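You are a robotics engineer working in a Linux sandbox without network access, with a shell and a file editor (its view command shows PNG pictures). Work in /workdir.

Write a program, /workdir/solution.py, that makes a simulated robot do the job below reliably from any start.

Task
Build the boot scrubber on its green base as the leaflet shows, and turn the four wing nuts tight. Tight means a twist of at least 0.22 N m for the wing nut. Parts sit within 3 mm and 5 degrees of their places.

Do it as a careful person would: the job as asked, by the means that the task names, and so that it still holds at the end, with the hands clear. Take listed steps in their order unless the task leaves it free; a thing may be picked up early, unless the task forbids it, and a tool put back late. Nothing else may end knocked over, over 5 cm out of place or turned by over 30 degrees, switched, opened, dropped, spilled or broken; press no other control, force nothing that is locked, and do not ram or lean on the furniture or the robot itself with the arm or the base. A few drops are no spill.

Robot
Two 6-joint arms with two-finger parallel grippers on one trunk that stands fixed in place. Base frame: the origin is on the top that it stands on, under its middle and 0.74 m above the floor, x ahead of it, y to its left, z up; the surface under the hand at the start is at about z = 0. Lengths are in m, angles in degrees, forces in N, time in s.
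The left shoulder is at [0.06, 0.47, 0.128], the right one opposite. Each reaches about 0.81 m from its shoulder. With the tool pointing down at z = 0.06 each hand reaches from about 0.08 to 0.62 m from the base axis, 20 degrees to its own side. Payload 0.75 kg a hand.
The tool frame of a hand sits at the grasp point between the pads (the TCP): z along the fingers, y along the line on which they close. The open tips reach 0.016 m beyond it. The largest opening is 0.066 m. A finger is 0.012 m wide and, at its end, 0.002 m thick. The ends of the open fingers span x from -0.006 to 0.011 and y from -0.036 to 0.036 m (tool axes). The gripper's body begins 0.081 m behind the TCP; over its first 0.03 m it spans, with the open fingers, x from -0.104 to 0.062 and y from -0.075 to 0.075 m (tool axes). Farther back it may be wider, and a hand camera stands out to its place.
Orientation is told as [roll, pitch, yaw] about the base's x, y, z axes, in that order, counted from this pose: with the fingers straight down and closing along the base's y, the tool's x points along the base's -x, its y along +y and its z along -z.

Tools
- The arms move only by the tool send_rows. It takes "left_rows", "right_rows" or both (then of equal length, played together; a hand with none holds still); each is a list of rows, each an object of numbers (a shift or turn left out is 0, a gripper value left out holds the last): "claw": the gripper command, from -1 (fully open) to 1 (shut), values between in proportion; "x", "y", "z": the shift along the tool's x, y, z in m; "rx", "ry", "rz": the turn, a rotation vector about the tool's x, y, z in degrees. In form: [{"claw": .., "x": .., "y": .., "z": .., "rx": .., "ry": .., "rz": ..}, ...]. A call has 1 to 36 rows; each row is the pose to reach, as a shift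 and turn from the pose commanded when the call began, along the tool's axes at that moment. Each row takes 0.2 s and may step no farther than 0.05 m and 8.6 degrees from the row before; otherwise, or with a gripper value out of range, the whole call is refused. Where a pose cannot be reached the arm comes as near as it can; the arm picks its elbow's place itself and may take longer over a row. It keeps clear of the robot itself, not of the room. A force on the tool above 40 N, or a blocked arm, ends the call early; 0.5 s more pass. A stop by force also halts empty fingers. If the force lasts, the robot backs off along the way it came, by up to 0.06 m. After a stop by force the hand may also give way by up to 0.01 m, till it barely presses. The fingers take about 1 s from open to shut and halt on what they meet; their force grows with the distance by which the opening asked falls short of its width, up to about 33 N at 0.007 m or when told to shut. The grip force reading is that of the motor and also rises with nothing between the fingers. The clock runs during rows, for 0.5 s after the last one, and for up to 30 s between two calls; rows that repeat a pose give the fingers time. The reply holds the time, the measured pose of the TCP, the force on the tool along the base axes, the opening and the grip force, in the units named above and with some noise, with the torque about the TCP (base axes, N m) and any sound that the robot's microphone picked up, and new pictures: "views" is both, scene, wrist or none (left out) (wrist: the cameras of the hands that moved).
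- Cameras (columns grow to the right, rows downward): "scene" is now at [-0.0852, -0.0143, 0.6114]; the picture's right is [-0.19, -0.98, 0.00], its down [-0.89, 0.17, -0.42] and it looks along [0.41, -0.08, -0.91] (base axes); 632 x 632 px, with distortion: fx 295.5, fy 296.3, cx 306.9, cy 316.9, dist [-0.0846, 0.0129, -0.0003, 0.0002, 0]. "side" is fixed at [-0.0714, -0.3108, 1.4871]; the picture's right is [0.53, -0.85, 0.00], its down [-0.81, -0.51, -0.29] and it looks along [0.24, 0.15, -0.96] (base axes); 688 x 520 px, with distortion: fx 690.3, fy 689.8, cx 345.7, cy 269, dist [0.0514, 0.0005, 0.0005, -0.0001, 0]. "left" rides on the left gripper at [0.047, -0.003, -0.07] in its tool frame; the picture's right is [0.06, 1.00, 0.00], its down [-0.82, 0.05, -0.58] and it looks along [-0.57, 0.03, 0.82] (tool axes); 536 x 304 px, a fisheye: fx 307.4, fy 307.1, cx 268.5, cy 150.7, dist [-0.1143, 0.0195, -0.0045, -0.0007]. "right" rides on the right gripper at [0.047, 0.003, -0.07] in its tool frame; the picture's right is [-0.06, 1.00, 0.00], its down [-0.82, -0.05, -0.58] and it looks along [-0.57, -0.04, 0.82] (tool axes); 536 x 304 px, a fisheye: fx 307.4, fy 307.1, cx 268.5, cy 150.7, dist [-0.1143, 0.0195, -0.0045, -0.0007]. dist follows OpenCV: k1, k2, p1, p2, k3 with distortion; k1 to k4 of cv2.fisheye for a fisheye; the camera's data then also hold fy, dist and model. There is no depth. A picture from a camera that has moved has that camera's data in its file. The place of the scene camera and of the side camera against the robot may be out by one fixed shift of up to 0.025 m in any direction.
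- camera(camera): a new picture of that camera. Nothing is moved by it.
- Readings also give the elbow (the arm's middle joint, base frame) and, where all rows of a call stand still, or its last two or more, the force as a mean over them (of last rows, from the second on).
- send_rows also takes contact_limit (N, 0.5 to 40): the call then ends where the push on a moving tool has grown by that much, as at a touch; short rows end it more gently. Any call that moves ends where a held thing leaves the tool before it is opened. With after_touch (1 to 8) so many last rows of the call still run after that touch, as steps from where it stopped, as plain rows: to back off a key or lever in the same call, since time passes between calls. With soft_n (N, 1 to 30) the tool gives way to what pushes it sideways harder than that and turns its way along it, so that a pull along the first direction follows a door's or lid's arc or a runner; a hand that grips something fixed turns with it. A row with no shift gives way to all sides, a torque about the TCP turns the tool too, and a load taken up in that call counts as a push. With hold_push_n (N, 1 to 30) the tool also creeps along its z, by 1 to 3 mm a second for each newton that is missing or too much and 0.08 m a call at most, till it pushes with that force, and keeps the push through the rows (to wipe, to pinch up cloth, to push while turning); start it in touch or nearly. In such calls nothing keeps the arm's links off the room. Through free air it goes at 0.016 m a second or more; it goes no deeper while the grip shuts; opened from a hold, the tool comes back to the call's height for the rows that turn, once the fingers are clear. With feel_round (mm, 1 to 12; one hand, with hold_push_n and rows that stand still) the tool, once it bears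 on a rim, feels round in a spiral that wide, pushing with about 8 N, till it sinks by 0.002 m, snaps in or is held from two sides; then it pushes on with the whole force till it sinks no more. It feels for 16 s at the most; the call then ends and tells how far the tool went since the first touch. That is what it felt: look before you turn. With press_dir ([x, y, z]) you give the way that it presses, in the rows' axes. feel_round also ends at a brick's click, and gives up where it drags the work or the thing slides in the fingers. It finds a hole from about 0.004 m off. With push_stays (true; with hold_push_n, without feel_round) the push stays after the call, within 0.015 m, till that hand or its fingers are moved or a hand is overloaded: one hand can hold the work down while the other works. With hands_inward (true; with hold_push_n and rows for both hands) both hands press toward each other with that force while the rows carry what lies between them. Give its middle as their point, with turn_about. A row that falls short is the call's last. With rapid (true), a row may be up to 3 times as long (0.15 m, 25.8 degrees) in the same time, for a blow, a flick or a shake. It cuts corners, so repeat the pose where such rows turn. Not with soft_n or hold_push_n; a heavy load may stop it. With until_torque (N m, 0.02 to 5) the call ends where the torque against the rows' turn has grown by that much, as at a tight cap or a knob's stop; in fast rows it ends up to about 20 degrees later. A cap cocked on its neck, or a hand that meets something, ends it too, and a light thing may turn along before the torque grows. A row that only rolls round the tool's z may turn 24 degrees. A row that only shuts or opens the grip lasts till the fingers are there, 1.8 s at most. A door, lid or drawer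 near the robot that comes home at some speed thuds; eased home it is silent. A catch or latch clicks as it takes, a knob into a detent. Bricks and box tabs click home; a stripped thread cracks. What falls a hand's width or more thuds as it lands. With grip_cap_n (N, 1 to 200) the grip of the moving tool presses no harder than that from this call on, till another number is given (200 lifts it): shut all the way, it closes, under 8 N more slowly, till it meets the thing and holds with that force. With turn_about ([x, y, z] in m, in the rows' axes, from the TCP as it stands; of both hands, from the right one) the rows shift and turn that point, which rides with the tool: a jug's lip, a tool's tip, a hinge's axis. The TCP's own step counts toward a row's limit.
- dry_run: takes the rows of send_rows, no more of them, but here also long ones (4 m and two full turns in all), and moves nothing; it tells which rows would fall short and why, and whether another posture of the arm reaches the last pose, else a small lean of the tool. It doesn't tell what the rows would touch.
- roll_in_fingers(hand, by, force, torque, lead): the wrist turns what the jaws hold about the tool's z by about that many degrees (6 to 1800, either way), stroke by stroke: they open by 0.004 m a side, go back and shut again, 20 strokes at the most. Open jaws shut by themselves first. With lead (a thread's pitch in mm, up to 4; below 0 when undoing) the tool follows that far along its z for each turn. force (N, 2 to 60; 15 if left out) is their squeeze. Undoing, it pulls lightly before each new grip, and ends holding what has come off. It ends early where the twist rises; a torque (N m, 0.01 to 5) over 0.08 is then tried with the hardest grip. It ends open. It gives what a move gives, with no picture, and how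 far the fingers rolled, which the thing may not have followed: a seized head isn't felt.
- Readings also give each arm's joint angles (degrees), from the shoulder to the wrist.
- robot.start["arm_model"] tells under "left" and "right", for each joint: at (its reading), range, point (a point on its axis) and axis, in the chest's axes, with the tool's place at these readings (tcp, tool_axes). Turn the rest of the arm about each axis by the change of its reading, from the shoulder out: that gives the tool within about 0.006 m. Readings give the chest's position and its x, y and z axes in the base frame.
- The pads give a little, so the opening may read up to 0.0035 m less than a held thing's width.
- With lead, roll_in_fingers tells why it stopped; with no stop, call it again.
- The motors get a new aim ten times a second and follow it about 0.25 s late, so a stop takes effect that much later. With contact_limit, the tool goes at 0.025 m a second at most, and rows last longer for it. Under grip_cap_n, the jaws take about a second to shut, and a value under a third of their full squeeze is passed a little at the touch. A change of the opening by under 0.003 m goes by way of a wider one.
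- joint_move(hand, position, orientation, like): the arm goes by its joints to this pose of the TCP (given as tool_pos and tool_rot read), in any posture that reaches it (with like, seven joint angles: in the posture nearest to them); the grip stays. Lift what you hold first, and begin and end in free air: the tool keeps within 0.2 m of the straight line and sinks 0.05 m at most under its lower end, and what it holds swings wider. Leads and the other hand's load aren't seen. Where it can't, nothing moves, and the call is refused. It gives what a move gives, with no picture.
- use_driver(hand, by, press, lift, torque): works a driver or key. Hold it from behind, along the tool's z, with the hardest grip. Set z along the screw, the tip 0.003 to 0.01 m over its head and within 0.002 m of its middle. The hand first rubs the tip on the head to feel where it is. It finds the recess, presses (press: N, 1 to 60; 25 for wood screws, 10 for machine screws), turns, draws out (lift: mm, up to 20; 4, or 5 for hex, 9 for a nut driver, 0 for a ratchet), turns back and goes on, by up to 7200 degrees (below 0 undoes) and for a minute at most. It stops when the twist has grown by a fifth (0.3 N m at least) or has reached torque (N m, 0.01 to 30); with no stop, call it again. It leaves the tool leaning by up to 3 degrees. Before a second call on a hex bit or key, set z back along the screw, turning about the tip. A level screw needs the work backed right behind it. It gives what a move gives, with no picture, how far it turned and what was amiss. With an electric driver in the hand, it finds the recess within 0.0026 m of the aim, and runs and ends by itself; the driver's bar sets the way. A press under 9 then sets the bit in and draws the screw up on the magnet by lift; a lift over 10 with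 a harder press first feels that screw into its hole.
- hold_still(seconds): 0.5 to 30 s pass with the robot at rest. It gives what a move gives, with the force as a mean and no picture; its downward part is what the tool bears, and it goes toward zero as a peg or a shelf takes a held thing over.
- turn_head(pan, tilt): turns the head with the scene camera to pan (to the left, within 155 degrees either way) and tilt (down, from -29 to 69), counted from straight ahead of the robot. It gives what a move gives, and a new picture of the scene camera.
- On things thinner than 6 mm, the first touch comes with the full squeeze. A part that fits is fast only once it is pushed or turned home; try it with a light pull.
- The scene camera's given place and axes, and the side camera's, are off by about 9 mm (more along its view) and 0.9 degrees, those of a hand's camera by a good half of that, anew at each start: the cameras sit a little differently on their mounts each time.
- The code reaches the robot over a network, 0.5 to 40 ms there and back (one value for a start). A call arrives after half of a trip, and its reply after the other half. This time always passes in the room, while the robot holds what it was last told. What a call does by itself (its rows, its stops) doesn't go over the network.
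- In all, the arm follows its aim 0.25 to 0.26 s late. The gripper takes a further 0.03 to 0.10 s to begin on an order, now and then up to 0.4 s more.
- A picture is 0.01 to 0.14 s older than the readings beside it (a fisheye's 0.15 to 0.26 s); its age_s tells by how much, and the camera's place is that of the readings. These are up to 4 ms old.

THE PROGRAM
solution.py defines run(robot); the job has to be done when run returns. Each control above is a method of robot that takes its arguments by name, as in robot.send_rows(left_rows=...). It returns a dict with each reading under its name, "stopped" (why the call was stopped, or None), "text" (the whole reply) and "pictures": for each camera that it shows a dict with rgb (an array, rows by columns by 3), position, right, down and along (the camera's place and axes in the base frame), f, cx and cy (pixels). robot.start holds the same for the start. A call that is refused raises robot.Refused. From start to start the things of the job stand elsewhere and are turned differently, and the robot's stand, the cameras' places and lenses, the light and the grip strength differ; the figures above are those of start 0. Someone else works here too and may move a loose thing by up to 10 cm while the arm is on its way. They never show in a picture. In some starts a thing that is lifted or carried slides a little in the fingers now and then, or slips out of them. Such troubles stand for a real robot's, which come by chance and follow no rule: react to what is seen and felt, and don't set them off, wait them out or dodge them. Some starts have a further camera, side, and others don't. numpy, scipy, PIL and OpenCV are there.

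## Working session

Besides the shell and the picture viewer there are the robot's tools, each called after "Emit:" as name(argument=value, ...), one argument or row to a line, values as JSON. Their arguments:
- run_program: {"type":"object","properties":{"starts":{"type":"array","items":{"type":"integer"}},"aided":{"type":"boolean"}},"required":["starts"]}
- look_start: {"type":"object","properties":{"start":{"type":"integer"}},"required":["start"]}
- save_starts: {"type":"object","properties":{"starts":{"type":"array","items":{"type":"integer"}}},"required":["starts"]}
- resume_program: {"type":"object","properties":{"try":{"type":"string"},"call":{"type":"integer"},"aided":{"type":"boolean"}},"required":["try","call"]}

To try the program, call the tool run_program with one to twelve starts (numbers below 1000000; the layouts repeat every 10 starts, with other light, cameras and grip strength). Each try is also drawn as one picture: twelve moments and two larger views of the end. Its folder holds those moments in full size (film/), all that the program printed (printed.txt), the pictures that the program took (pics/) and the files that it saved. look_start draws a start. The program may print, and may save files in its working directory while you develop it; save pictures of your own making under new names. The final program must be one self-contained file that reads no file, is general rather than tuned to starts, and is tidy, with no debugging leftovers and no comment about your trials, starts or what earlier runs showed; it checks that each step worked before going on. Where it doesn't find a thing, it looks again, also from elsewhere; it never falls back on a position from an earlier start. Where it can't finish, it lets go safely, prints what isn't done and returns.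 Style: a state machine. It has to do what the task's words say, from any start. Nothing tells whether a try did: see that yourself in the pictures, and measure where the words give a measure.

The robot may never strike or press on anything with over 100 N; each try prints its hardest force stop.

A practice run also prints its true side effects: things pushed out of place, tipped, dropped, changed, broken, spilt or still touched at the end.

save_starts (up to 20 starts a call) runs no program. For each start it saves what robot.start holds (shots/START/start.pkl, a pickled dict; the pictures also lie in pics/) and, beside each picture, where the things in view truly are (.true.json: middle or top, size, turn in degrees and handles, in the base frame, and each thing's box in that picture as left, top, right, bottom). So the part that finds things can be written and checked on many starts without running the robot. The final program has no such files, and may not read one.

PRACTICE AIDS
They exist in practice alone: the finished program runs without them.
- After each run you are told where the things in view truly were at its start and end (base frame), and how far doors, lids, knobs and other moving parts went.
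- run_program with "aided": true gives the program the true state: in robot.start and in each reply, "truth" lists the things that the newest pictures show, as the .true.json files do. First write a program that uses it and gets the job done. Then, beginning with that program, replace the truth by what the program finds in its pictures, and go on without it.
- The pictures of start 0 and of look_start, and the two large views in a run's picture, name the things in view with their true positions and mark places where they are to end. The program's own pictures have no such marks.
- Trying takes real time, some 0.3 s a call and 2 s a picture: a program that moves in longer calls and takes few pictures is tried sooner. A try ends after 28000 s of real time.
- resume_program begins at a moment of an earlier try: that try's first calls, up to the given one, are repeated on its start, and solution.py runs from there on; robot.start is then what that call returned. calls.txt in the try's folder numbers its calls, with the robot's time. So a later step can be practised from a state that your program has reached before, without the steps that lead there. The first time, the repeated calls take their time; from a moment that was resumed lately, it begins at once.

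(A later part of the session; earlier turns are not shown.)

```bash
cd /workdir; ls runs | tail -15; ls runs/035_start1103 | head -50; cat dev/e18.py
```

```text
033_start95
033_start96
033_start97
033_start98
033_start99
035_start1100
035_start1101
035_start1102
035_start1103
035_start1104
035_start1105
035_start1106
035_start1107
035_start1108
035_start1109
calls.txt
d021_0_find_base.jpg
d024_1_sight_base.jpg
d026_2_sight_base.jpg
d026_3_sight_base.jpg
d028_4_sight_base.jpg
d031_5_sight_base.jpg
d033_6_sight_base.jpg
d038_7_sight_base.jpg
d040_8_sight_base.jpg
d040_9_sight_base.jpg
d042_0_sight_base.jpg
d045_1_sight_base.jpg
d047_2_sight_base.jpg
d050_3_track_base.jpg
d055_4_try_posture.jpg
d055_5_try_posture.jpg
d055_6_try_posture.jpg
d055_7_try_posture.jpg
d055_8_try_posture.jpg
d055_9_try_posture.jpg
d057_0_still_there.jpg
d069_1_track_base.jpg
d079_0_weigh.jpg
d079_1_weigh.jpg
d079_2_register.jpg
d079_2_weigh.jpg
d079_3_register.jpg
d079_3_weigh.jpg
d079_4_register.jpg
d079_4_weigh.jpg
d079_5_register.jpg
d079_5_weigh.jpg
d079_6_register.jpg
d079_6_weigh.jpg
d079_7_weigh.jpg
d079_8_weigh.jpg
d079_9_weigh.jpg
d082_3_track_base.jpg
d088_0_try_posture.jpg
d088_1_try_posture.jpg
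d088_2_try_posture.jpg
d088_3_try_posture.jpg
d088_4_try_posture.jpg
d088_5_try_posture.jpg
d088_6_try_posture.jpg
d088_7_try_posture.jpg
d088_8_try_posture.jpg
d088_9_try_posture.jpg
d090_2_still_there.jpg
from dbg import *
def run(robot):
    import zlib
    seed=zlib.crc32(np.asarray(robot.start['pictures']['scene']['rgb']).tobytes()); rng=np.random.default_rng(seed)
    focus=[]; score=[]; Builder.wanted_kinds=lambda b:[NUT]
    best=Planner.best_move
    def near(P,parts,arms,clearing=None):
        close=[p for p in parts if focus and norm(p.frame[:2,3]-focus[0][:2])<0.13]
        if close and len(parts)>1: parts=[min(close,key=lambda p:norm(p.frame[:2,3]-focus[0][:2])-0.1*(not p.upright))]
        return best(P,parts,arms,clearing)
    Planner.best_move=near
    grasp,lay_down,let_go=Builder.grasp,Builder.lay_down,Builder.let_go
    def drop(b):
        m=b.move; arm=m.arm; spot=b.planner.spot_for(arm,m.part,m.grip,onward=False)
        if spot is None: raise Setback('no spot to drop')
        for _ in range(40):
            tool=raised(spot,rng.uniform(0.03,0.07))@inverse(b.cell.held[arm][1]); a=rng.uniform(0,2*np.pi)
            tool=tool@pose(PAD,turn(np.array([np.cos(a),np.sin(a),0])*rng.uniform(42,58)*DEG))@pose(-PAD)
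            if arm.reaches(tool,5*DEG) and b.cell.route(arm,joints_for(arm.side,tool)): break
        else: raise Setback('no way to drop')
        b.cell.travel(arm,tool); log('DROP',(carry(arm.tool,PAD)*1e3).round()); focus[:]=[carry(arm.tool,PAD)]
        arm.set_opening(arm.opening+0.012); arm.shut=False; m.seat=None; b.setbacks=b.searches=b.detours=0
        raise Setback('dropped on purpose')
    def grasp2(b):
        up=b.move.part.frame[2,:3].copy(); nxt=grasp(b); rescue=b.move.grip in NUT.rescues
        tag='U' if up[2]>0.9 else 'S' if abs(up[2])<0.3 else 'T' if up[2]>-0.9 else 'D'
        log('GOT',tag,up,rescue); score.append(tag)
        if not rescue and b.move.part.kind is NUT: score.append('|'); return drop(b)
        return nxt
    grasp2.__name__='grasp'; Builder.grasp=grasp2; watch=[]; shots=[]
    def peek(b):
        if watch:
            v=watch[0].look(); x,y=v.project(b.move.target[None,:3,3])[0]; im=np.pad(v.rgb[...,::-1],((80,80),(80,80),(0,0)))[int(y)+20:int(y)+110,int(x)+20:int(x)+140]
            shots.append(cv2.resize(np.ascontiguousarray(im),(360,270),interpolation=cv2.INTER_CUBIC))
    def let_go2(b,opening):
        m=b.move; other=b.cell.other(m.arm); watch.clear(); shots.clear()
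        if m.grip in NUT.rescues:
            b.follow_hand(); way=m.arm.bodies()+m.arm.bodies(joints_for(m.arm.side,backed_off(m.arm.tool,0.06)))
            if b.cell.go_and_see(other,m.part,b.bench.bodies()+m.arm.bodies(),(0.16,0.2,0.25,0.3),(22,33,44),way): watch.append(other)
        peek(b); let_go(b,opening); peek(b)
    Builder.let_go=let_go2
    def lay_down2(b):
        nxt=lay_down(b); peek(b); focus[:]=[b.move.target[:3,3]]
        if shots: log('WATCH',snap('watch',shots))
        if not watch: pass
        else: b.cell.park(watch[0])
        watch.clear(); shots.clear(); return nxt
    lay_down2.__name__='lay_down'; Builder.lay_down=lay_down2
    def until(b,name): return name in('choose','search') and NOW[0]>700 or name=='give_up' or name=='grasp' and NOW[0]>740
    import builtins
    global print
    print=lambda *a,**k:None if a and str(a[0]).endswith('on purpose') else builtins.print(*a,**k)
    drive(robot,None,until); print(''.join(score))
wrap_log(Bench,'pinpoint',lambda B,r,v,p,*a:log('  UP',r,p.frame[2,:3]))
```

```bash
cd /workdir; cat src/m_job.py
```

```text
# ---------------------------------------------------------------- the job, as a state machine

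MOST_SETBACKS, MOST_TRIES, MOST_STROKES = 9, 6, 26
PITCH, TIGHT, OVER_STRIP, AROUND_NUT = 1.25 * MM, 0.38, 2.5 * MM, 0.054


class Builder:
    """Each state is a method that does one step, checks it and returns the next state.

    get_ready -> choose -> inspect -> grasp -> bring -> align -> insert -> lower -> verify -> count_in -> choose
    A wing nut goes insert -> start_nut -> run_down <-> tighten -> verify.
    A part that no arm can take straight to its seat goes grasp -> lay_down, or inspect -> slide.
    With no part in sight, choose -> search. A Setback leads to recover -> review, and from there by
    look_at_seat back into the step or to choose; after too many, to give_up. All ends in finish -> report."""

    def __init__(self, robot):
        self.cell = Cell(robot)
        self.bench, self.arms, self.planner = self.cell.bench, self.cell.arms, Planner(self.cell)
        self.ready, self.move, self.surveyed_for = False, None, None
        self.watching = self.shaken = False
        self.setbacks = self.searches = self.detours = self.tries = 0
        self.nut_grip, self.running_torques = None, []

    def run(self):
        state = self.get_ready
        while state:
            state = self.advance(state)

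    def advance(self, state):
        try:
            return state()
        except (Setback, self.cell.robot.Refused, ValueError) as setback:
            print("setback in %s: %s" % (state.__name__, setback))
            self.setbacks += 1
            if state == self.finish:
                return self.report
            return self.recover if self.setbacks < MOST_SETBACKS else self.give_up

    # -- getting ready and choosing

    def get_ready(self):
        cell, bench = self.cell, self.bench
        for arm in self.arms:
            cell.park(arm, self.setbacks % 2)
            if arm.finger_sighting is None and not cell.sight_fingers(arm):
                raise Setback("the fingers were not seen")
        views = [cell.head_view(pan + 7 * self.setbacks * (-1) ** self.setbacks) for pan in (0, *SIDE_PANS)]
        if not bench.find_base(views[0]):
            raise Setback("the base was not found")
        seen = inverse(bench.base.frame) @ views[0].frame
        bench.learn_head(views[0])
        for view in views[1:]:
            bench.place_head(view)
        bench.find_leaflet(views)
        for arm in self.arms:
            if not cell.calibrate(arm):
                raise Setback("the %s arm could not be calibrated" % arm.side)
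        cell.adjust()
        views[0].frame, bench.leaflet = bench.base.frame @ seen, []
        bench.learn_head(views[0])
        self.ready, self.setbacks = True, 0
        return self.choose

    def wanted_kinds(self):
        """The kinds of part that the leaflet's present step still needs."""
        wanted = ([kind for kind in step if self.bench.free_seats(kind)] for step in STEPS)
        return next(filter(None, wanted), [])

    def choose(self):
        kinds = self.wanted_kinds()
        for arm in self.arms:
            arm.correct()
        if not kinds:
            return self.finish
        if self.shaken:
            return self.review
        if kinds[0] not in (self.surveyed_for or ()):
            self.cell.survey()
            self.surveyed_for = kinds
        self.detours += 1
        if self.detours > 12:
            self.detours = 0
            raise Setback("no part gets to its seat")
        self.move = self.planner.best_move([part for kind in kinds for part in self.bench.loose(kind)], self.arms)
        if self.move is None:
            return self.search
        return self.take() if self.move.part.astray else self.inspect

    def take(self):
        return self.grasp if self.move.pull is None else self.slide

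    def search(self):
        """Looks for parts from other places: with the arms parked elsewhere, then with the hands' cameras."""
        bench, kinds = self.bench, self.wanted_kinds()
        parts = [part for kind in kinds for part in bench.loose(kind)]
        self.searches, self.detours = self.searches + (not self.cell.patches), 0
        if self.searches % 4 == 1:
            bench.ruled_out.clear()
            self.cell.survey(1)
        elif self.searches % 4 == 2:
            bench.upset.update(kinds)
            for part in parts:
                self.hunt(part)
            for kind in [kind for kind in kinds if len(bench.loose(kind)) < len(bench.free_seats(kind))]:
                bench.parts.append(Part(kind, bench.base.frame))
                self.hunt(bench.parts[-1])
        elif self.searches % 4 == 3:
            for part in parts:
                bench.rule_out(part)
            self.cell.comb_table(kinds)
        else:
            bench.ruled_out.clear()
            self.planner.failed_grips.clear()
            raise Setback("no %s is found that can be taken" % kinds[0].name)
        return self.choose

    def hunt(self, part):
        """Looks from several sides for a part that may lie in any way near its place, or forgets it."""
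        bench, spot, part.astray = self.bench, part.frame[:3, 3], True
        views = self.cell.views_around(spot)
        if len(views) < 2 or not bench.trace(views, part, 0.17):
            bench.parts.remove(part)
            bench.doubtful.append(spot * (1, 1, 0))
            for view in views if part.kind is NUT else ():
                bench.take_stock([view], whole_table=False)
        elif part.kind is NUT:
            part.astray = Crowd(bench.built()).clearance([part], 0.01) < 0.01
        part.confirmed = norm(part.frame[:3, 3] - spot) < 6 * MM

    # -- taking a part

    def inspect(self):
        """Measures the chosen part with the hand that is to take it."""
        arm, part, other = self.move.arm, self.move.part, self.cell.other(self.move.arm)
        distances = (0.16, 0.2, 0.25, 0.32) if len(part.kind.holes) == 1 else (0.2, 0.25, 0.3, 0.35, 0.42)
        if Crowd(other.bodies()).clearance([part], 0.25) < 0.25:
            self.cell.park(other)
        tried, views = [], []
        while len(views) < 2 and len(distances) > 1:
            if self.cell.go_and_see(arm, part, self.bench.bodies(), distances, (48, 62, 76), other.bodies(),
                                    part.frame @ self.move.grip.tool, tried=tried):
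                views.append(arm.look())
                if self.bench.pinpoint(views[-1], part):
                    self.move = self.planner.best_move([part], [arm], self.move.clearing)
                    if self.move is None or self.move.part is not part:
                        return self.choose
                    return self.take()
                tried.append(arm.tool)
            elif self.cell.is_parked(other):
                distances = distances[1:]
                self.cell.withdraw(arm)
            else:
                self.cell.park(other)
        self.bench.rule_out(part)
        if part.kind in self.bench.upset:
            self.bench.parts.append(Part(part.kind, part.frame))
            self.hunt(self.bench.parts[-1])
        if part.kind is NUT and views:
            self.bench.take_stock(views[:1], whole_table=False)
        else:
            self.surveyed_for = None
        return self.choose

    def grasp(self):
        arm, part, grip = self.move.arm, self.move.part, self.move.grip
        self.cell.travel(arm, backed_off(part.frame @ self.move.entry), self.move.opening)
        found = self.bench.still_there(arm.look(), part) or (part.astray and part.confirmed)
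        tool = part.frame @ self.move.entry
        self.planner.failed_grips.append(tool)
        if not found:
            raise Setback("the %s has been moved" % part.kind.name)
        arm.glide(backed_off(tool, 0.04), 0.05)
        arm.settle(backed_off(tool, 0.04), PAD[None], 1.5 * MM)
        if arm.glide(backed_off(tool, 0.005), 0.03, contact_limit=20):
            raise Setback("the fingers met something")
        arm.glide(tool, 0.015)
        if arm.miss(tool, PAD[None]) < 5 * MM and arm.settle(tool, PAD[None], 0.9 * MM, 3) > 2.6 * MM:
            arm.settle(tool, PAD[None], 2.6 * MM, 3)
        if arm.miss(tool, PAD[None]) > 2.6 * MM:
            raise Setback("the fingers did not get down")
        if not -min(4.5 * MM, 0.6 * grip.width) < arm.set_opening(0) - grip.width < 2.5 * MM:
            raise Setback("the fingers did not close on the " + part.kind.name)
        self.planner.failed_grips.pop()
        self.cell.held[arm] = part, self.pinched(inverse(arm.tool) @ part.frame)
        arm.load, self.tries, self.watching = part.kind.mass, 0, False
        if self.move.seat is not None and self.threaded():
            return self.lower
        if part.astray:
            part.astray = False
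            self.cell.withdraw(arm)
        else:
            self.cell.lift_off(arm)
        self.check_hold()
        return self.lay_down if self.move.seat is None else self.bring

    def pinched(self, in_hand):
        """The nearest pose that flat fingers allow the held part: it can only slide and rock between them."""
        slip = gap(pose(-PAD) @ in_hand @ self.move.grip.tool @ pose(PAD), pose())
        slip *= (1, 0, 1, 0, 1, self.move.part.kind is NUT)
        return pose(PAD) @ nudged(pose(), slip) @ pose(-PAD) @ inverse(self.move.grip.tool)

    def check_hold(self):
        if self.move.arm.opening < EMPTY or not self.move.arm.shut or self.move.arm not in self.cell.held:
            raise Setback("the %s has slipped out" % self.move.part.kind.name)

    def tool_for(self, height):
        """The tool's pose that has the held part at the given height over its target."""
        arm = self.move.arm
        tool = raised(self.move.target, height) @ inverse(self.cell.held[arm][1])
        return arm.leaned(tool) if self.move.part.kind is NUT else tool

    def follow_hand(self):
        """Notes where the held part is now; returns its step from the target."""
        part, in_hand = self.cell.held[self.move.arm]
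        part.frame = self.move.arm.tool @ in_hand
        return gap(part.frame, self.move.target)

    def let_go(self, opening):
        arm = self.move.arm
        del self.cell.held[arm]
        self.move.part.frame = self.move.target
        arm.set_opening(opening)
        arm.load = 0.0

    def lay_down(self):
        arm, part, grip = self.move.arm, self.move.part, self.move.grip
        rescued = grip in part.kind.rescues
        self.planner.failed_grips.append(self.tool_for(0))
        self.cell.travel(arm, self.tool_for(0.06))
        self.planner.failed_grips.pop()
        self.check_hold()
        if not arm.glide(self.tool_for(0.005), 0.03, free=False, contact_limit=20):
            arm.glide(self.tool_for(0 if rescued else -MM), 0.015, free=False)
        self.let_go(grip.width + 7 * MM if rescued else grip.opening)
        if not part.upright:
            sideways = pose(-0.025 * unit(arm.tool[:3, 2] * (1, 1, 0.2))) @ arm.tool
            if arm.reaches(sideways, 0):
                arm.glide(sideways, 0.02, free=False)
        part.frame = flattened(part.frame)
        arm.glide(backed_off(arm.tool, 0.055), 0.06)
        return self.choose

    def slide(self):
        """Sets the shut fingers behind the part and slides it along."""
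        arm, part = self.move.arm, self.move.part
        tool = part.frame @ self.move.entry
        self.planner.failed_grips.append(tool)
        self.cell.travel(arm, raised(tool, 0.04), 0.0)
        arm.glide(raised(tool, 0.015), 0.03)
        arm.settle(raised(tool, 0.015), PAD[None], 2 * MM)
        if arm.glide(tool, 0.015, free=False, contact_limit=15) and arm.miss(tool, PAD[None]) > 3 * MM:
            raise Setback("the fingers did not get down")
        arm.glide(pose(self.move.pull) @ tool, 0.025, free=False, contact_limit=20)
        arm.glide(raised(arm.tool, 0.05), 0.05)
        part.frame, self.surveyed_for = self.move.target, None
        if part.astray:
            self.hunt(part)
        return self.choose

    # -- setting a part on its pegs

    def peg_top(self):
        """The height over its seat at which the held part meets the pegs."""
        return self.move.part.kind.peg + self.bench.base.frame[2, 3] - self.move.target[2, 3]

    def bring(self):
        """Carries the part to well above its seat, and has the other hand's camera watch the place."""
        arm, part, target = self.move.arm, self.move.part, self.move.target
        lever = norm(carry(self.cell.held[arm][1], Body(part.solids, pose()).corners()) - PAD).max()
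        high = self.tool_for(self.planner.hover_height(part.kind, target) + 1.3 * lever * SLIP)
        inward = unit((SHOULDERS[arm.side] - high[:3, 3]) * (1, 1, 0))
        stages = [pose(inward * distance) @ high for distance in np.arange(0, 0.1, 0.01)]
        self.cell.travel(arm, next((stage for margin in (5, 2, 0) for stage in stages
                                    if arm.reaches(stage, margin * DEG)), high))
        self.check_hold()
        self.follow_hand()
        twists = np.arange(0, 360, 45) * DEG if part.kind is NUT else [0]
        way = [body for tool in (self.tool_for(0), self.tool_for(self.peg_top()), arm.tool) if arm.reaches(tool, 0)
               for twist in twists
               for body in arm.bodies(joints_for(arm.side, tool) + np.eye(6)[5] * twist, WIDE_OPEN)[2:]]
        other = self.cell.other(arm)
        self.watching = self.cell.go_and_see(other, part, self.bench.bodies() + arm.bodies(),
                                             (0.2, 0.25, 0.3, 0.36, 0.44), (22, 33, 44), way + [part],
                                             also=Body(part.solids, target).corners())
        if not self.watching:
            self.cell.park(other)
        return self.align

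    def look_at_work(self):
        """Pictures of the work from both hands, each with the things that it may show."""
        arm = self.move.arm
        views = [arm.look()] + ([self.cell.other(arm).look()] if self.watching else [])
        return list(zip(views, [self.bench.bodies(), self.bench.bodies() + arm.bodies()]))

    def landmarks(self):
        """The base, and what has been put on it in the leaflet's present step and the one before."""
        step = [self.move.part.kind in kinds for kinds in STEPS].index(True)
        recent = sum(STEPS[max(step - 1, 0):step + 1], ())
        return [self.bench.base] + [part for part in self.bench.seated() if part.kind in recent]

    def slid_poses(self, sightings, pad, search):
        """Where the held part may be: first where it is believed, then where it seems to have slid."""
        part = self.move.part
        guesses, long = [part.frame], len(part.kind.holes) > 1
        if search and part.kind is NUT:
            search_pose(sightings, pad, (0.005, 0, 0.004, 0, 12 * DEG, 40 * DEG), (MM, 1, MM, 1, 4 * DEG, 4 * DEG))
        elif search and not long:
            search_pose(sightings, pad, (0.008, 0, 0.008, 0, 18 * DEG, 0), (1.2 * MM, 1, 1.2 * MM, 1, 3 * DEG, 1))
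< truncated lines 309-353 >
...5])
        return share(seen)

    def align(self):
        arm, part = self.move.arm, self.move.part
        self.tries += 1
        if self.tries > MOST_TRIES:
            raise Setback("the %s does not go on" % part.kind.name)
        if self.measure_held(search=True) < 0.33:
            raise Setback("the %s is not seen in the fingers" % part.kind.name)
        way = [self.tool_for(height) for height in (0, self.peg_top() + 0.01)]
        if self.planner.hand_room(arm, Crowd(self.cell.obstacles(arm)), way, arm.opening) < -2.5 * MM:
            raise Setback("the %s has slid too far in the fingers" % part.kind.name)
        level = self.tool_for(self.follow_hand()[2])
        if arm.reaches(level):
            arm.glide(level, 0.04)
        arm.glide(way[1], 0.04)
        self.measure_held(search=True)
        return self.insert

    def threaded(self):
        """Whether all the part's holes are believed to be on their pegs, below the tops."""
        part = self.move.part
        miss = carry(part.frame, part.kind.holes) - carry(raised(self.move.target, self.peg_top()), part.kind.holes)
        return miss[:, 2].max() < -2.5 * MM and norm(miss[:, :2]).max() < 3.5 * MM

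    def on_pegs(self):
        self.measure_held()
        return self.threaded()

    def feel_around(self, height, radius):
        """Rubs the part over the pegs in a spiral, so that the soft arm drops it in where it fits."""
        arm, tool, centre = self.move.arm, self.tool_for(height), raised(self.move.target, height)
        lever = abs(self.move.part.kind.holes).max() or np.inf
        steps = [radius * np.sin(angle / 8) ** 0.7
                 * np.array([np.cos(angle), np.sin(angle), 0, 0, 0, 0.7 * np.sin(0.6 * angle) / lever])
                 for angle in np.linspace(0, 8 * np.pi, 34, endpoint=False)] + [np.zeros(6)] * 2
        arm.play([joints_for(arm.side, nudged(centre, step) @ inverse(centre) @ tool) for step in steps], free=False)

    def insert(self):
        arm, part, top = self.move.arm, self.move.part, self.peg_top()
        onward = self.start_nut if part.kind is NUT else self.lower
        arm.glide(self.tool_for(top + 0.005), 0.015)
        arm.glide(self.tool_for(top + 0.002), 0.01)
        arm.settle(self.tool_for(top + 0.002), carry(self.cell.held[arm][1], part.kind.holes), 0.8 * MM, 3)
        arm.glide(self.tool_for(top - 0.0055), 0.008, free=False)
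        if self.on_pegs():
            return onward
        self.feel_around(top - 0.005, (3 + 1.5 * ((self.tries - 1) // 2)) * MM)
        arm.glide(self.tool_for(top - 0.006), 0.008, free=False)
        if self.on_pegs() or part.kind is NUT:
            return onward
        arm.glide(self.tool_for(top + 0.012), 0.02, free=False)
        return self.align

    def lower(self):
        arm, part = self.move.arm, self.move.part
        for low_enough in np.array([4, 4, 6, 9]) * MM:
            if not arm.glide(self.tool_for(0.003), 0.03, free=False, contact_limit=20):
                arm.glide(self.tool_for(-0.0015), 0.01, free=False)
            self.measure_held()
            height = (carry(part.frame, part.kind.holes) - self.move.target[:3, 3])[:, 2]
            if height.max() < low_enough:
                self.let_go(self.planner.widest_release(arm, self.move.grip))
                return self.verify
            self.feel_around(max(height.mean() - 0.004, -0.001), 1.5 * MM)
        raise Setback("the %s stuck on its way down" % part.kind.name)

    # -- screwing a wing nut on

    def sweep(self, angle, drop, step, **options):
        """Turns the hand clockwise about the stud, from the pose `nut_grip` on, while it sinks by `drop`."""
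        arm, axis = self.move.arm, pose(self.move.target[:3, 3])
        tools = [axis @ flat_pose(0, 0, -drop * part, -angle * part) @ inverse(axis) @ self.nut_grip
                 for part in np.linspace(0, 1, int(abs(angle) / step) + 2)[1:]]
        self.nut_grip = tools[-1]
        return arm.play([joints_for(arm.side, arm.leaned(tool)) for tool in tools], free=False, **options)

    def grip_on_stud(self, height):
        """The pose that holds the nut as it is turned now, with its foot at the given height over the strip."""
        nut = self.move.arm.tool @ self.cell.held[self.move.arm][1]
        spot = self.move.target[:3, 3] + Z * (height + OVER_STRIP)
        return flat_pose(*spot, yaw_of(nut)) @ self.move.grip.tool

    def start_nut(self):
        """Gives the nut its first turn under a light push, and tries it with a light pull."""
        arm, top = self.move.arm, self.peg_top()
        depth = (4 + 1.5 * min(self.tries, 3)) * MM
        self.nut_grip = raised(self.move.target, top - depth) @ inverse(self.cell.held[arm][1])
        jammed = self.sweep(LAST_TWIST - arm.reading[5], PITCH, 7.5 * DEG, until_torque=0.25)
        before = arm.tool
        for pull, give in ((0.006, 2.8 * MM), (0.02, 0.012)):
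            if arm.glide(raised(before, pull), 0.01, free=False, contact_limit=30):
                raise Setback("the wing nut has jammed")
            if arm.tool[2, 3] - before[2, 3] < give and not jammed:
                arm.glide(before, 0.01, free=False)
                self.nut_grip, self.running_torques = self.grip_on_stud(top - 0.005), []
                self.cell.held[arm], self.move.engaged = (self.move.part, inverse(self.move.grip.tool)), True
                return self.run_down
        arm.swing([joints_for(arm.side, self.tool_for(top + 0.014))])
        return self.align

    def return_to_nut(self):
        """Brings the open fingers back around a nut that sits on its stud."""
        arm, nut, grip = self.move.arm, self.move.part, self.move.grip
        height = max(nut.frame[2, 3] - self.move.target[2, 3], 0) + OVER_STRIP
        tools = [flat_pose(*self.move.target[:3, 3] + Z * height, yaw_of(nut.frame) + half) @ grip.tool
                 for half in (0, np.pi)]
        self.nut_grip = min(tools, key=lambda tool: abs(joints_for(arm.side, arm.leaned(tool))[5] - 70 * DEG))
        self.cell.travel(arm, arm.leaned(raised(self.nut_grip, 0.035)), AROUND_NUT)
        view = arm.look()
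        register(view, self.landmarks() + [nut], self.bench.bodies())
        arm.correct(view.frame @ inverse(arm.mount))
        self.cell.held[arm], self.running_torques, self.watching = (nut, inverse(grip.tool)), [], False
        return self.run_down

    def twist_torque(self):
        return self.move.arm.reply[self.move.arm.side + "_wrist_torque"][2]

    def regrip_nut(self, angle):
        """Lets go of the nut, turns the hand by the angle above it and shuts again. Returns the opening."""
        arm = self.move.arm
        arm.set_opening(AROUND_NUT)
        self.nut_grip = raised(self.nut_grip, 0.016)
        arm.glide(arm.leaned(self.nut_grip), 0.05, free=False)
        self.sweep(angle, 0, 20 * DEG, rapid=True)
        self.nut_grip = raised(self.nut_grip, -0.016)
        tool = arm.leaned(self.nut_grip)
        if arm.glide(tool, 0.025, contact_limit=20):
            raise Setback("the fingers met something")
        for _ in range(2):
            miss = carry(arm.tool, PAD) - carry(tool, PAD)
            if (norm(miss[:2]) < 2 * MM and miss[2] < 1.5 * MM) or arm.glide(tool, 0.01, contact_limit=15):
                break
        return arm.set_opening(0)

    def take_hub(self):
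        """Grips the nut's hub half a turn back; again lower if the fingers miss it, or across if they meet its wings."""
        angle, lowest = -np.pi, self.grip_on_stud(-2 * MM)[2, 3]
        for _ in range(4):
            excess = self.regrip_nut(angle) - self.move.grip.width
            if -4.5 * MM < excess < 4 * MM:
                return
            if excess > 0:
                angle = np.pi / 2 if self.move.arm.reading[5] < -45 * DEG else -np.pi / 2
            else:
                angle, self.nut_grip = 0, raised(self.nut_grip, max(-2 * MM, lowest - self.nut_grip[2, 3]))
        raise Setback("the fingers did not close on the wing nut")

    def run_down(self):
        """Turns the nut on, stroke by stroke, till it resists."""
        arm, grip = self.move.arm, self.move.grip
        while len(self.running_torques) < MOST_STROKES:
            self.take_hub()
            height = (self.nut_grip @ inverse(grip.tool) - self.move.target)[2, 3] - OVER_STRIP
            angle = 90 * DEG - arm.reading[5]
            drop = np.clip(PITCH * angle / (2 * np.pi), 0, max(height, 0))
            stopped = self.sweep(angle, drop, 7 * DEG, until_torque=0.2)
            self.running_torques.append(self.twist_torque())
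            self.move.part.frame = raised(self.nut_grip, -OVER_STRIP) @ inverse(grip.tool)
            if stopped:
                self.nut_grip = self.grip_on_stud(max(height - drop, 0))
                return self.tighten
        raise Setback("the wing nut turns without getting tight")

    def tighten(self):
        """Turns on in small steps till the torque stands well above what the wrist's friction shows."""
        arm, start = self.move.arm, self.move.arm.reading[5]
        friction = np.clip(np.median(self.running_torques), 0.08, 0.2)
        while arm.reading[5] < min(start + 70 * DEG, LAST_TWIST):
            self.sweep(3.5 * DEG, 0, 1.3 * DEG)
            if self.twist_torque() > friction + TIGHT:
                arm.send([arm.aim] * 3)
                if self.twist_torque() > friction + TIGHT - 0.05:
                    self.let_go(0.05)
                    return self.verify
            if arm.reading[5] < joints_for(arm.side, arm.leaned(self.nut_grip))[5] - arm.offsets[5] - 15 * DEG:
                raise Setback("the wrist does not follow")
        return self.run_down

    # -- checking, recovering and ending

    def verify(self):
        """Draws the hand back and sees that the part lies in its seat."""
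        arm, part, target = self.move.arm, self.move.part, self.move.target
        clear = raised(arm.tool, self.planner.hover_height(part.kind, target) + 0.01)
        arm.glide(clear if arm.reaches(clear) else arm.leaned(clear), 0.05)
        sights = self.look_at_work()
        for view, scene in sights:
            register(view, self.landmarks(), scene)
        sightings = [(view, part, scene) for view, scene in sights]
        if part.kind is NUT:
            search_pose(sightings, target, (MM, MM, 0.004, 0, 0, 90 * DEG), (MM, MM, MM, 1, 1, 4 * DEG))
        beliefs = [Belief([part], 2 * MM, 1.5 * DEG), *(Belief([view], 0.8 * MM, 0.2 * DEG) for view, _ in sights)]
        sightings += [(view, body, scene) for view, scene in sights for body in self.landmarks()]
        support = fit(sightings, beliefs, (5, 3, 2))
        miss = carry(part.frame, part.kind.holes) - carry(target, part.kind.holes)
        if share(support[:len(sights)]) < 0.25 or max(norm(miss[:, :2]).max(), miss[:, 2].max()) > 4.5 * MM:
            raise Setback("the %s is not seen in its seat" % part.kind.name)
        return self.count_in

    def count_in(self):
        part = self.move.part
        part.seat, part.frame = self.move.seat, self.move.target
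        if part.kind is NUT:
            part.solids, self.shaken = SPUN_NUT, True
        self.cell.patches = []
        self.setbacks = self.searches = self.detours = 0
        return self.choose

    def recover(self):
        """Frees the hands, puts down what one of them holds, and has the bench looked at anew."""
        self.surveyed_for = None
        for arm in self.arms:
            if arm in self.cell.held and self.move.engaged:
                del self.cell.held[arm]
                arm.set_opening(AROUND_NUT)
            self.cell.withdraw(arm)
        if not self.ready:
            return self.get_ready
        self.shaken = True
        if self.setbacks > 1:
            self.bench.upset.update(self.wanted_kinds())
        for arm, (part, _) in self.cell.held.items():
            spot = self.planner.spot_for(arm, part, self.move.grip, onward=False)
            if spot is None:
                raise Setback("there is no place for the " + part.kind.name)
            self.move = Move(arm, part, self.move.grip, spot)
            self.cell.held[arm] = part, inverse(self.move.grip.tool)
            return self.lay_down
        return self.choose

    def review(self):
        """After a setback, finds the base anew and sees what has become of the part that was being moved."""
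        move, start = self.move, self.bench.base.frame
        self.cell.follow_base(self.setbacks // 3 % 2)
        self.shaken = False
        if move and move.part.seat is None and move.part in self.bench.parts:
            if move.seat is not None and (move.engaged or norm(move.part.frame[:2, 3] - move.target[:2, 3]) < 0.02):
                move.target = self.bench.base.frame @ inverse(start) @ move.target
                return self.look_at_seat
            if move.part.astray:
                self.hunt(move.part)
        self.move = None
        return self.choose

    def look_at_seat(self):
        """Sees whether a part that has left the fingers over its seat is on its pegs, and goes on from there."""
        arm, part, target = self.move.arm, self.move.part, self.move.target
        self.cell.park(self.cell.other(arm))
        ghost = Body(part.solids, raised(target, self.peg_top()))
        found = (self.cell.go_and_see(arm, Body(part.solids, target), self.bench.bodies(part), (0.16, 0.2, 0.25, 0.32),
                                      (35, 48, 62), [ghost], also=ghost.corners())
                 and self.bench.find_on_pegs(arm.look(), part, target))
        if not (found or (self.move.engaged and self.setbacks < 4)):
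            self.move = None
            self.hunt(part)
            return self.choose
        part.astray, self.move.engaged = False, part.kind is NUT
        if part.kind is NUT:
            return self.return_to_nut
        if (carry(part.frame, part.kind.holes) - target[:3, 3])[:, 2].max() > 3 * MM:
            return self.grasp
        return self.count_in

    def give_up(self):
        """Lets go of a part that could not be put down in a free place, as low as it can be brought."""
        for arm in list(self.cell.held):
            del self.cell.held[arm]
            low = raised(arm.tool, PAD[2] - arm.tool[2, 3])
            if arm.reaches(low):
                arm.glide(low, 0.03, free=False, contact_limit=15)
            arm.set_opening(arm.opening + 0.012)
        return self.finish

    def finish(self):
        for arm in self.arms:
            self.cell.withdraw(arm)
        for arm in self.arms:
            self.cell.park(arm)
        return self.report

    def report(self):
        left = ["%d x %s" % (len(self.bench.free_seats(kind)), kind.name)
                for step in STEPS for kind in step if self.bench.free_seats(kind)]
        print("not done: " + ", ".join(left) if left else "the boot scrubber is built and its wing nuts are tight")


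def run(robot):
    Builder(robot).run()
```

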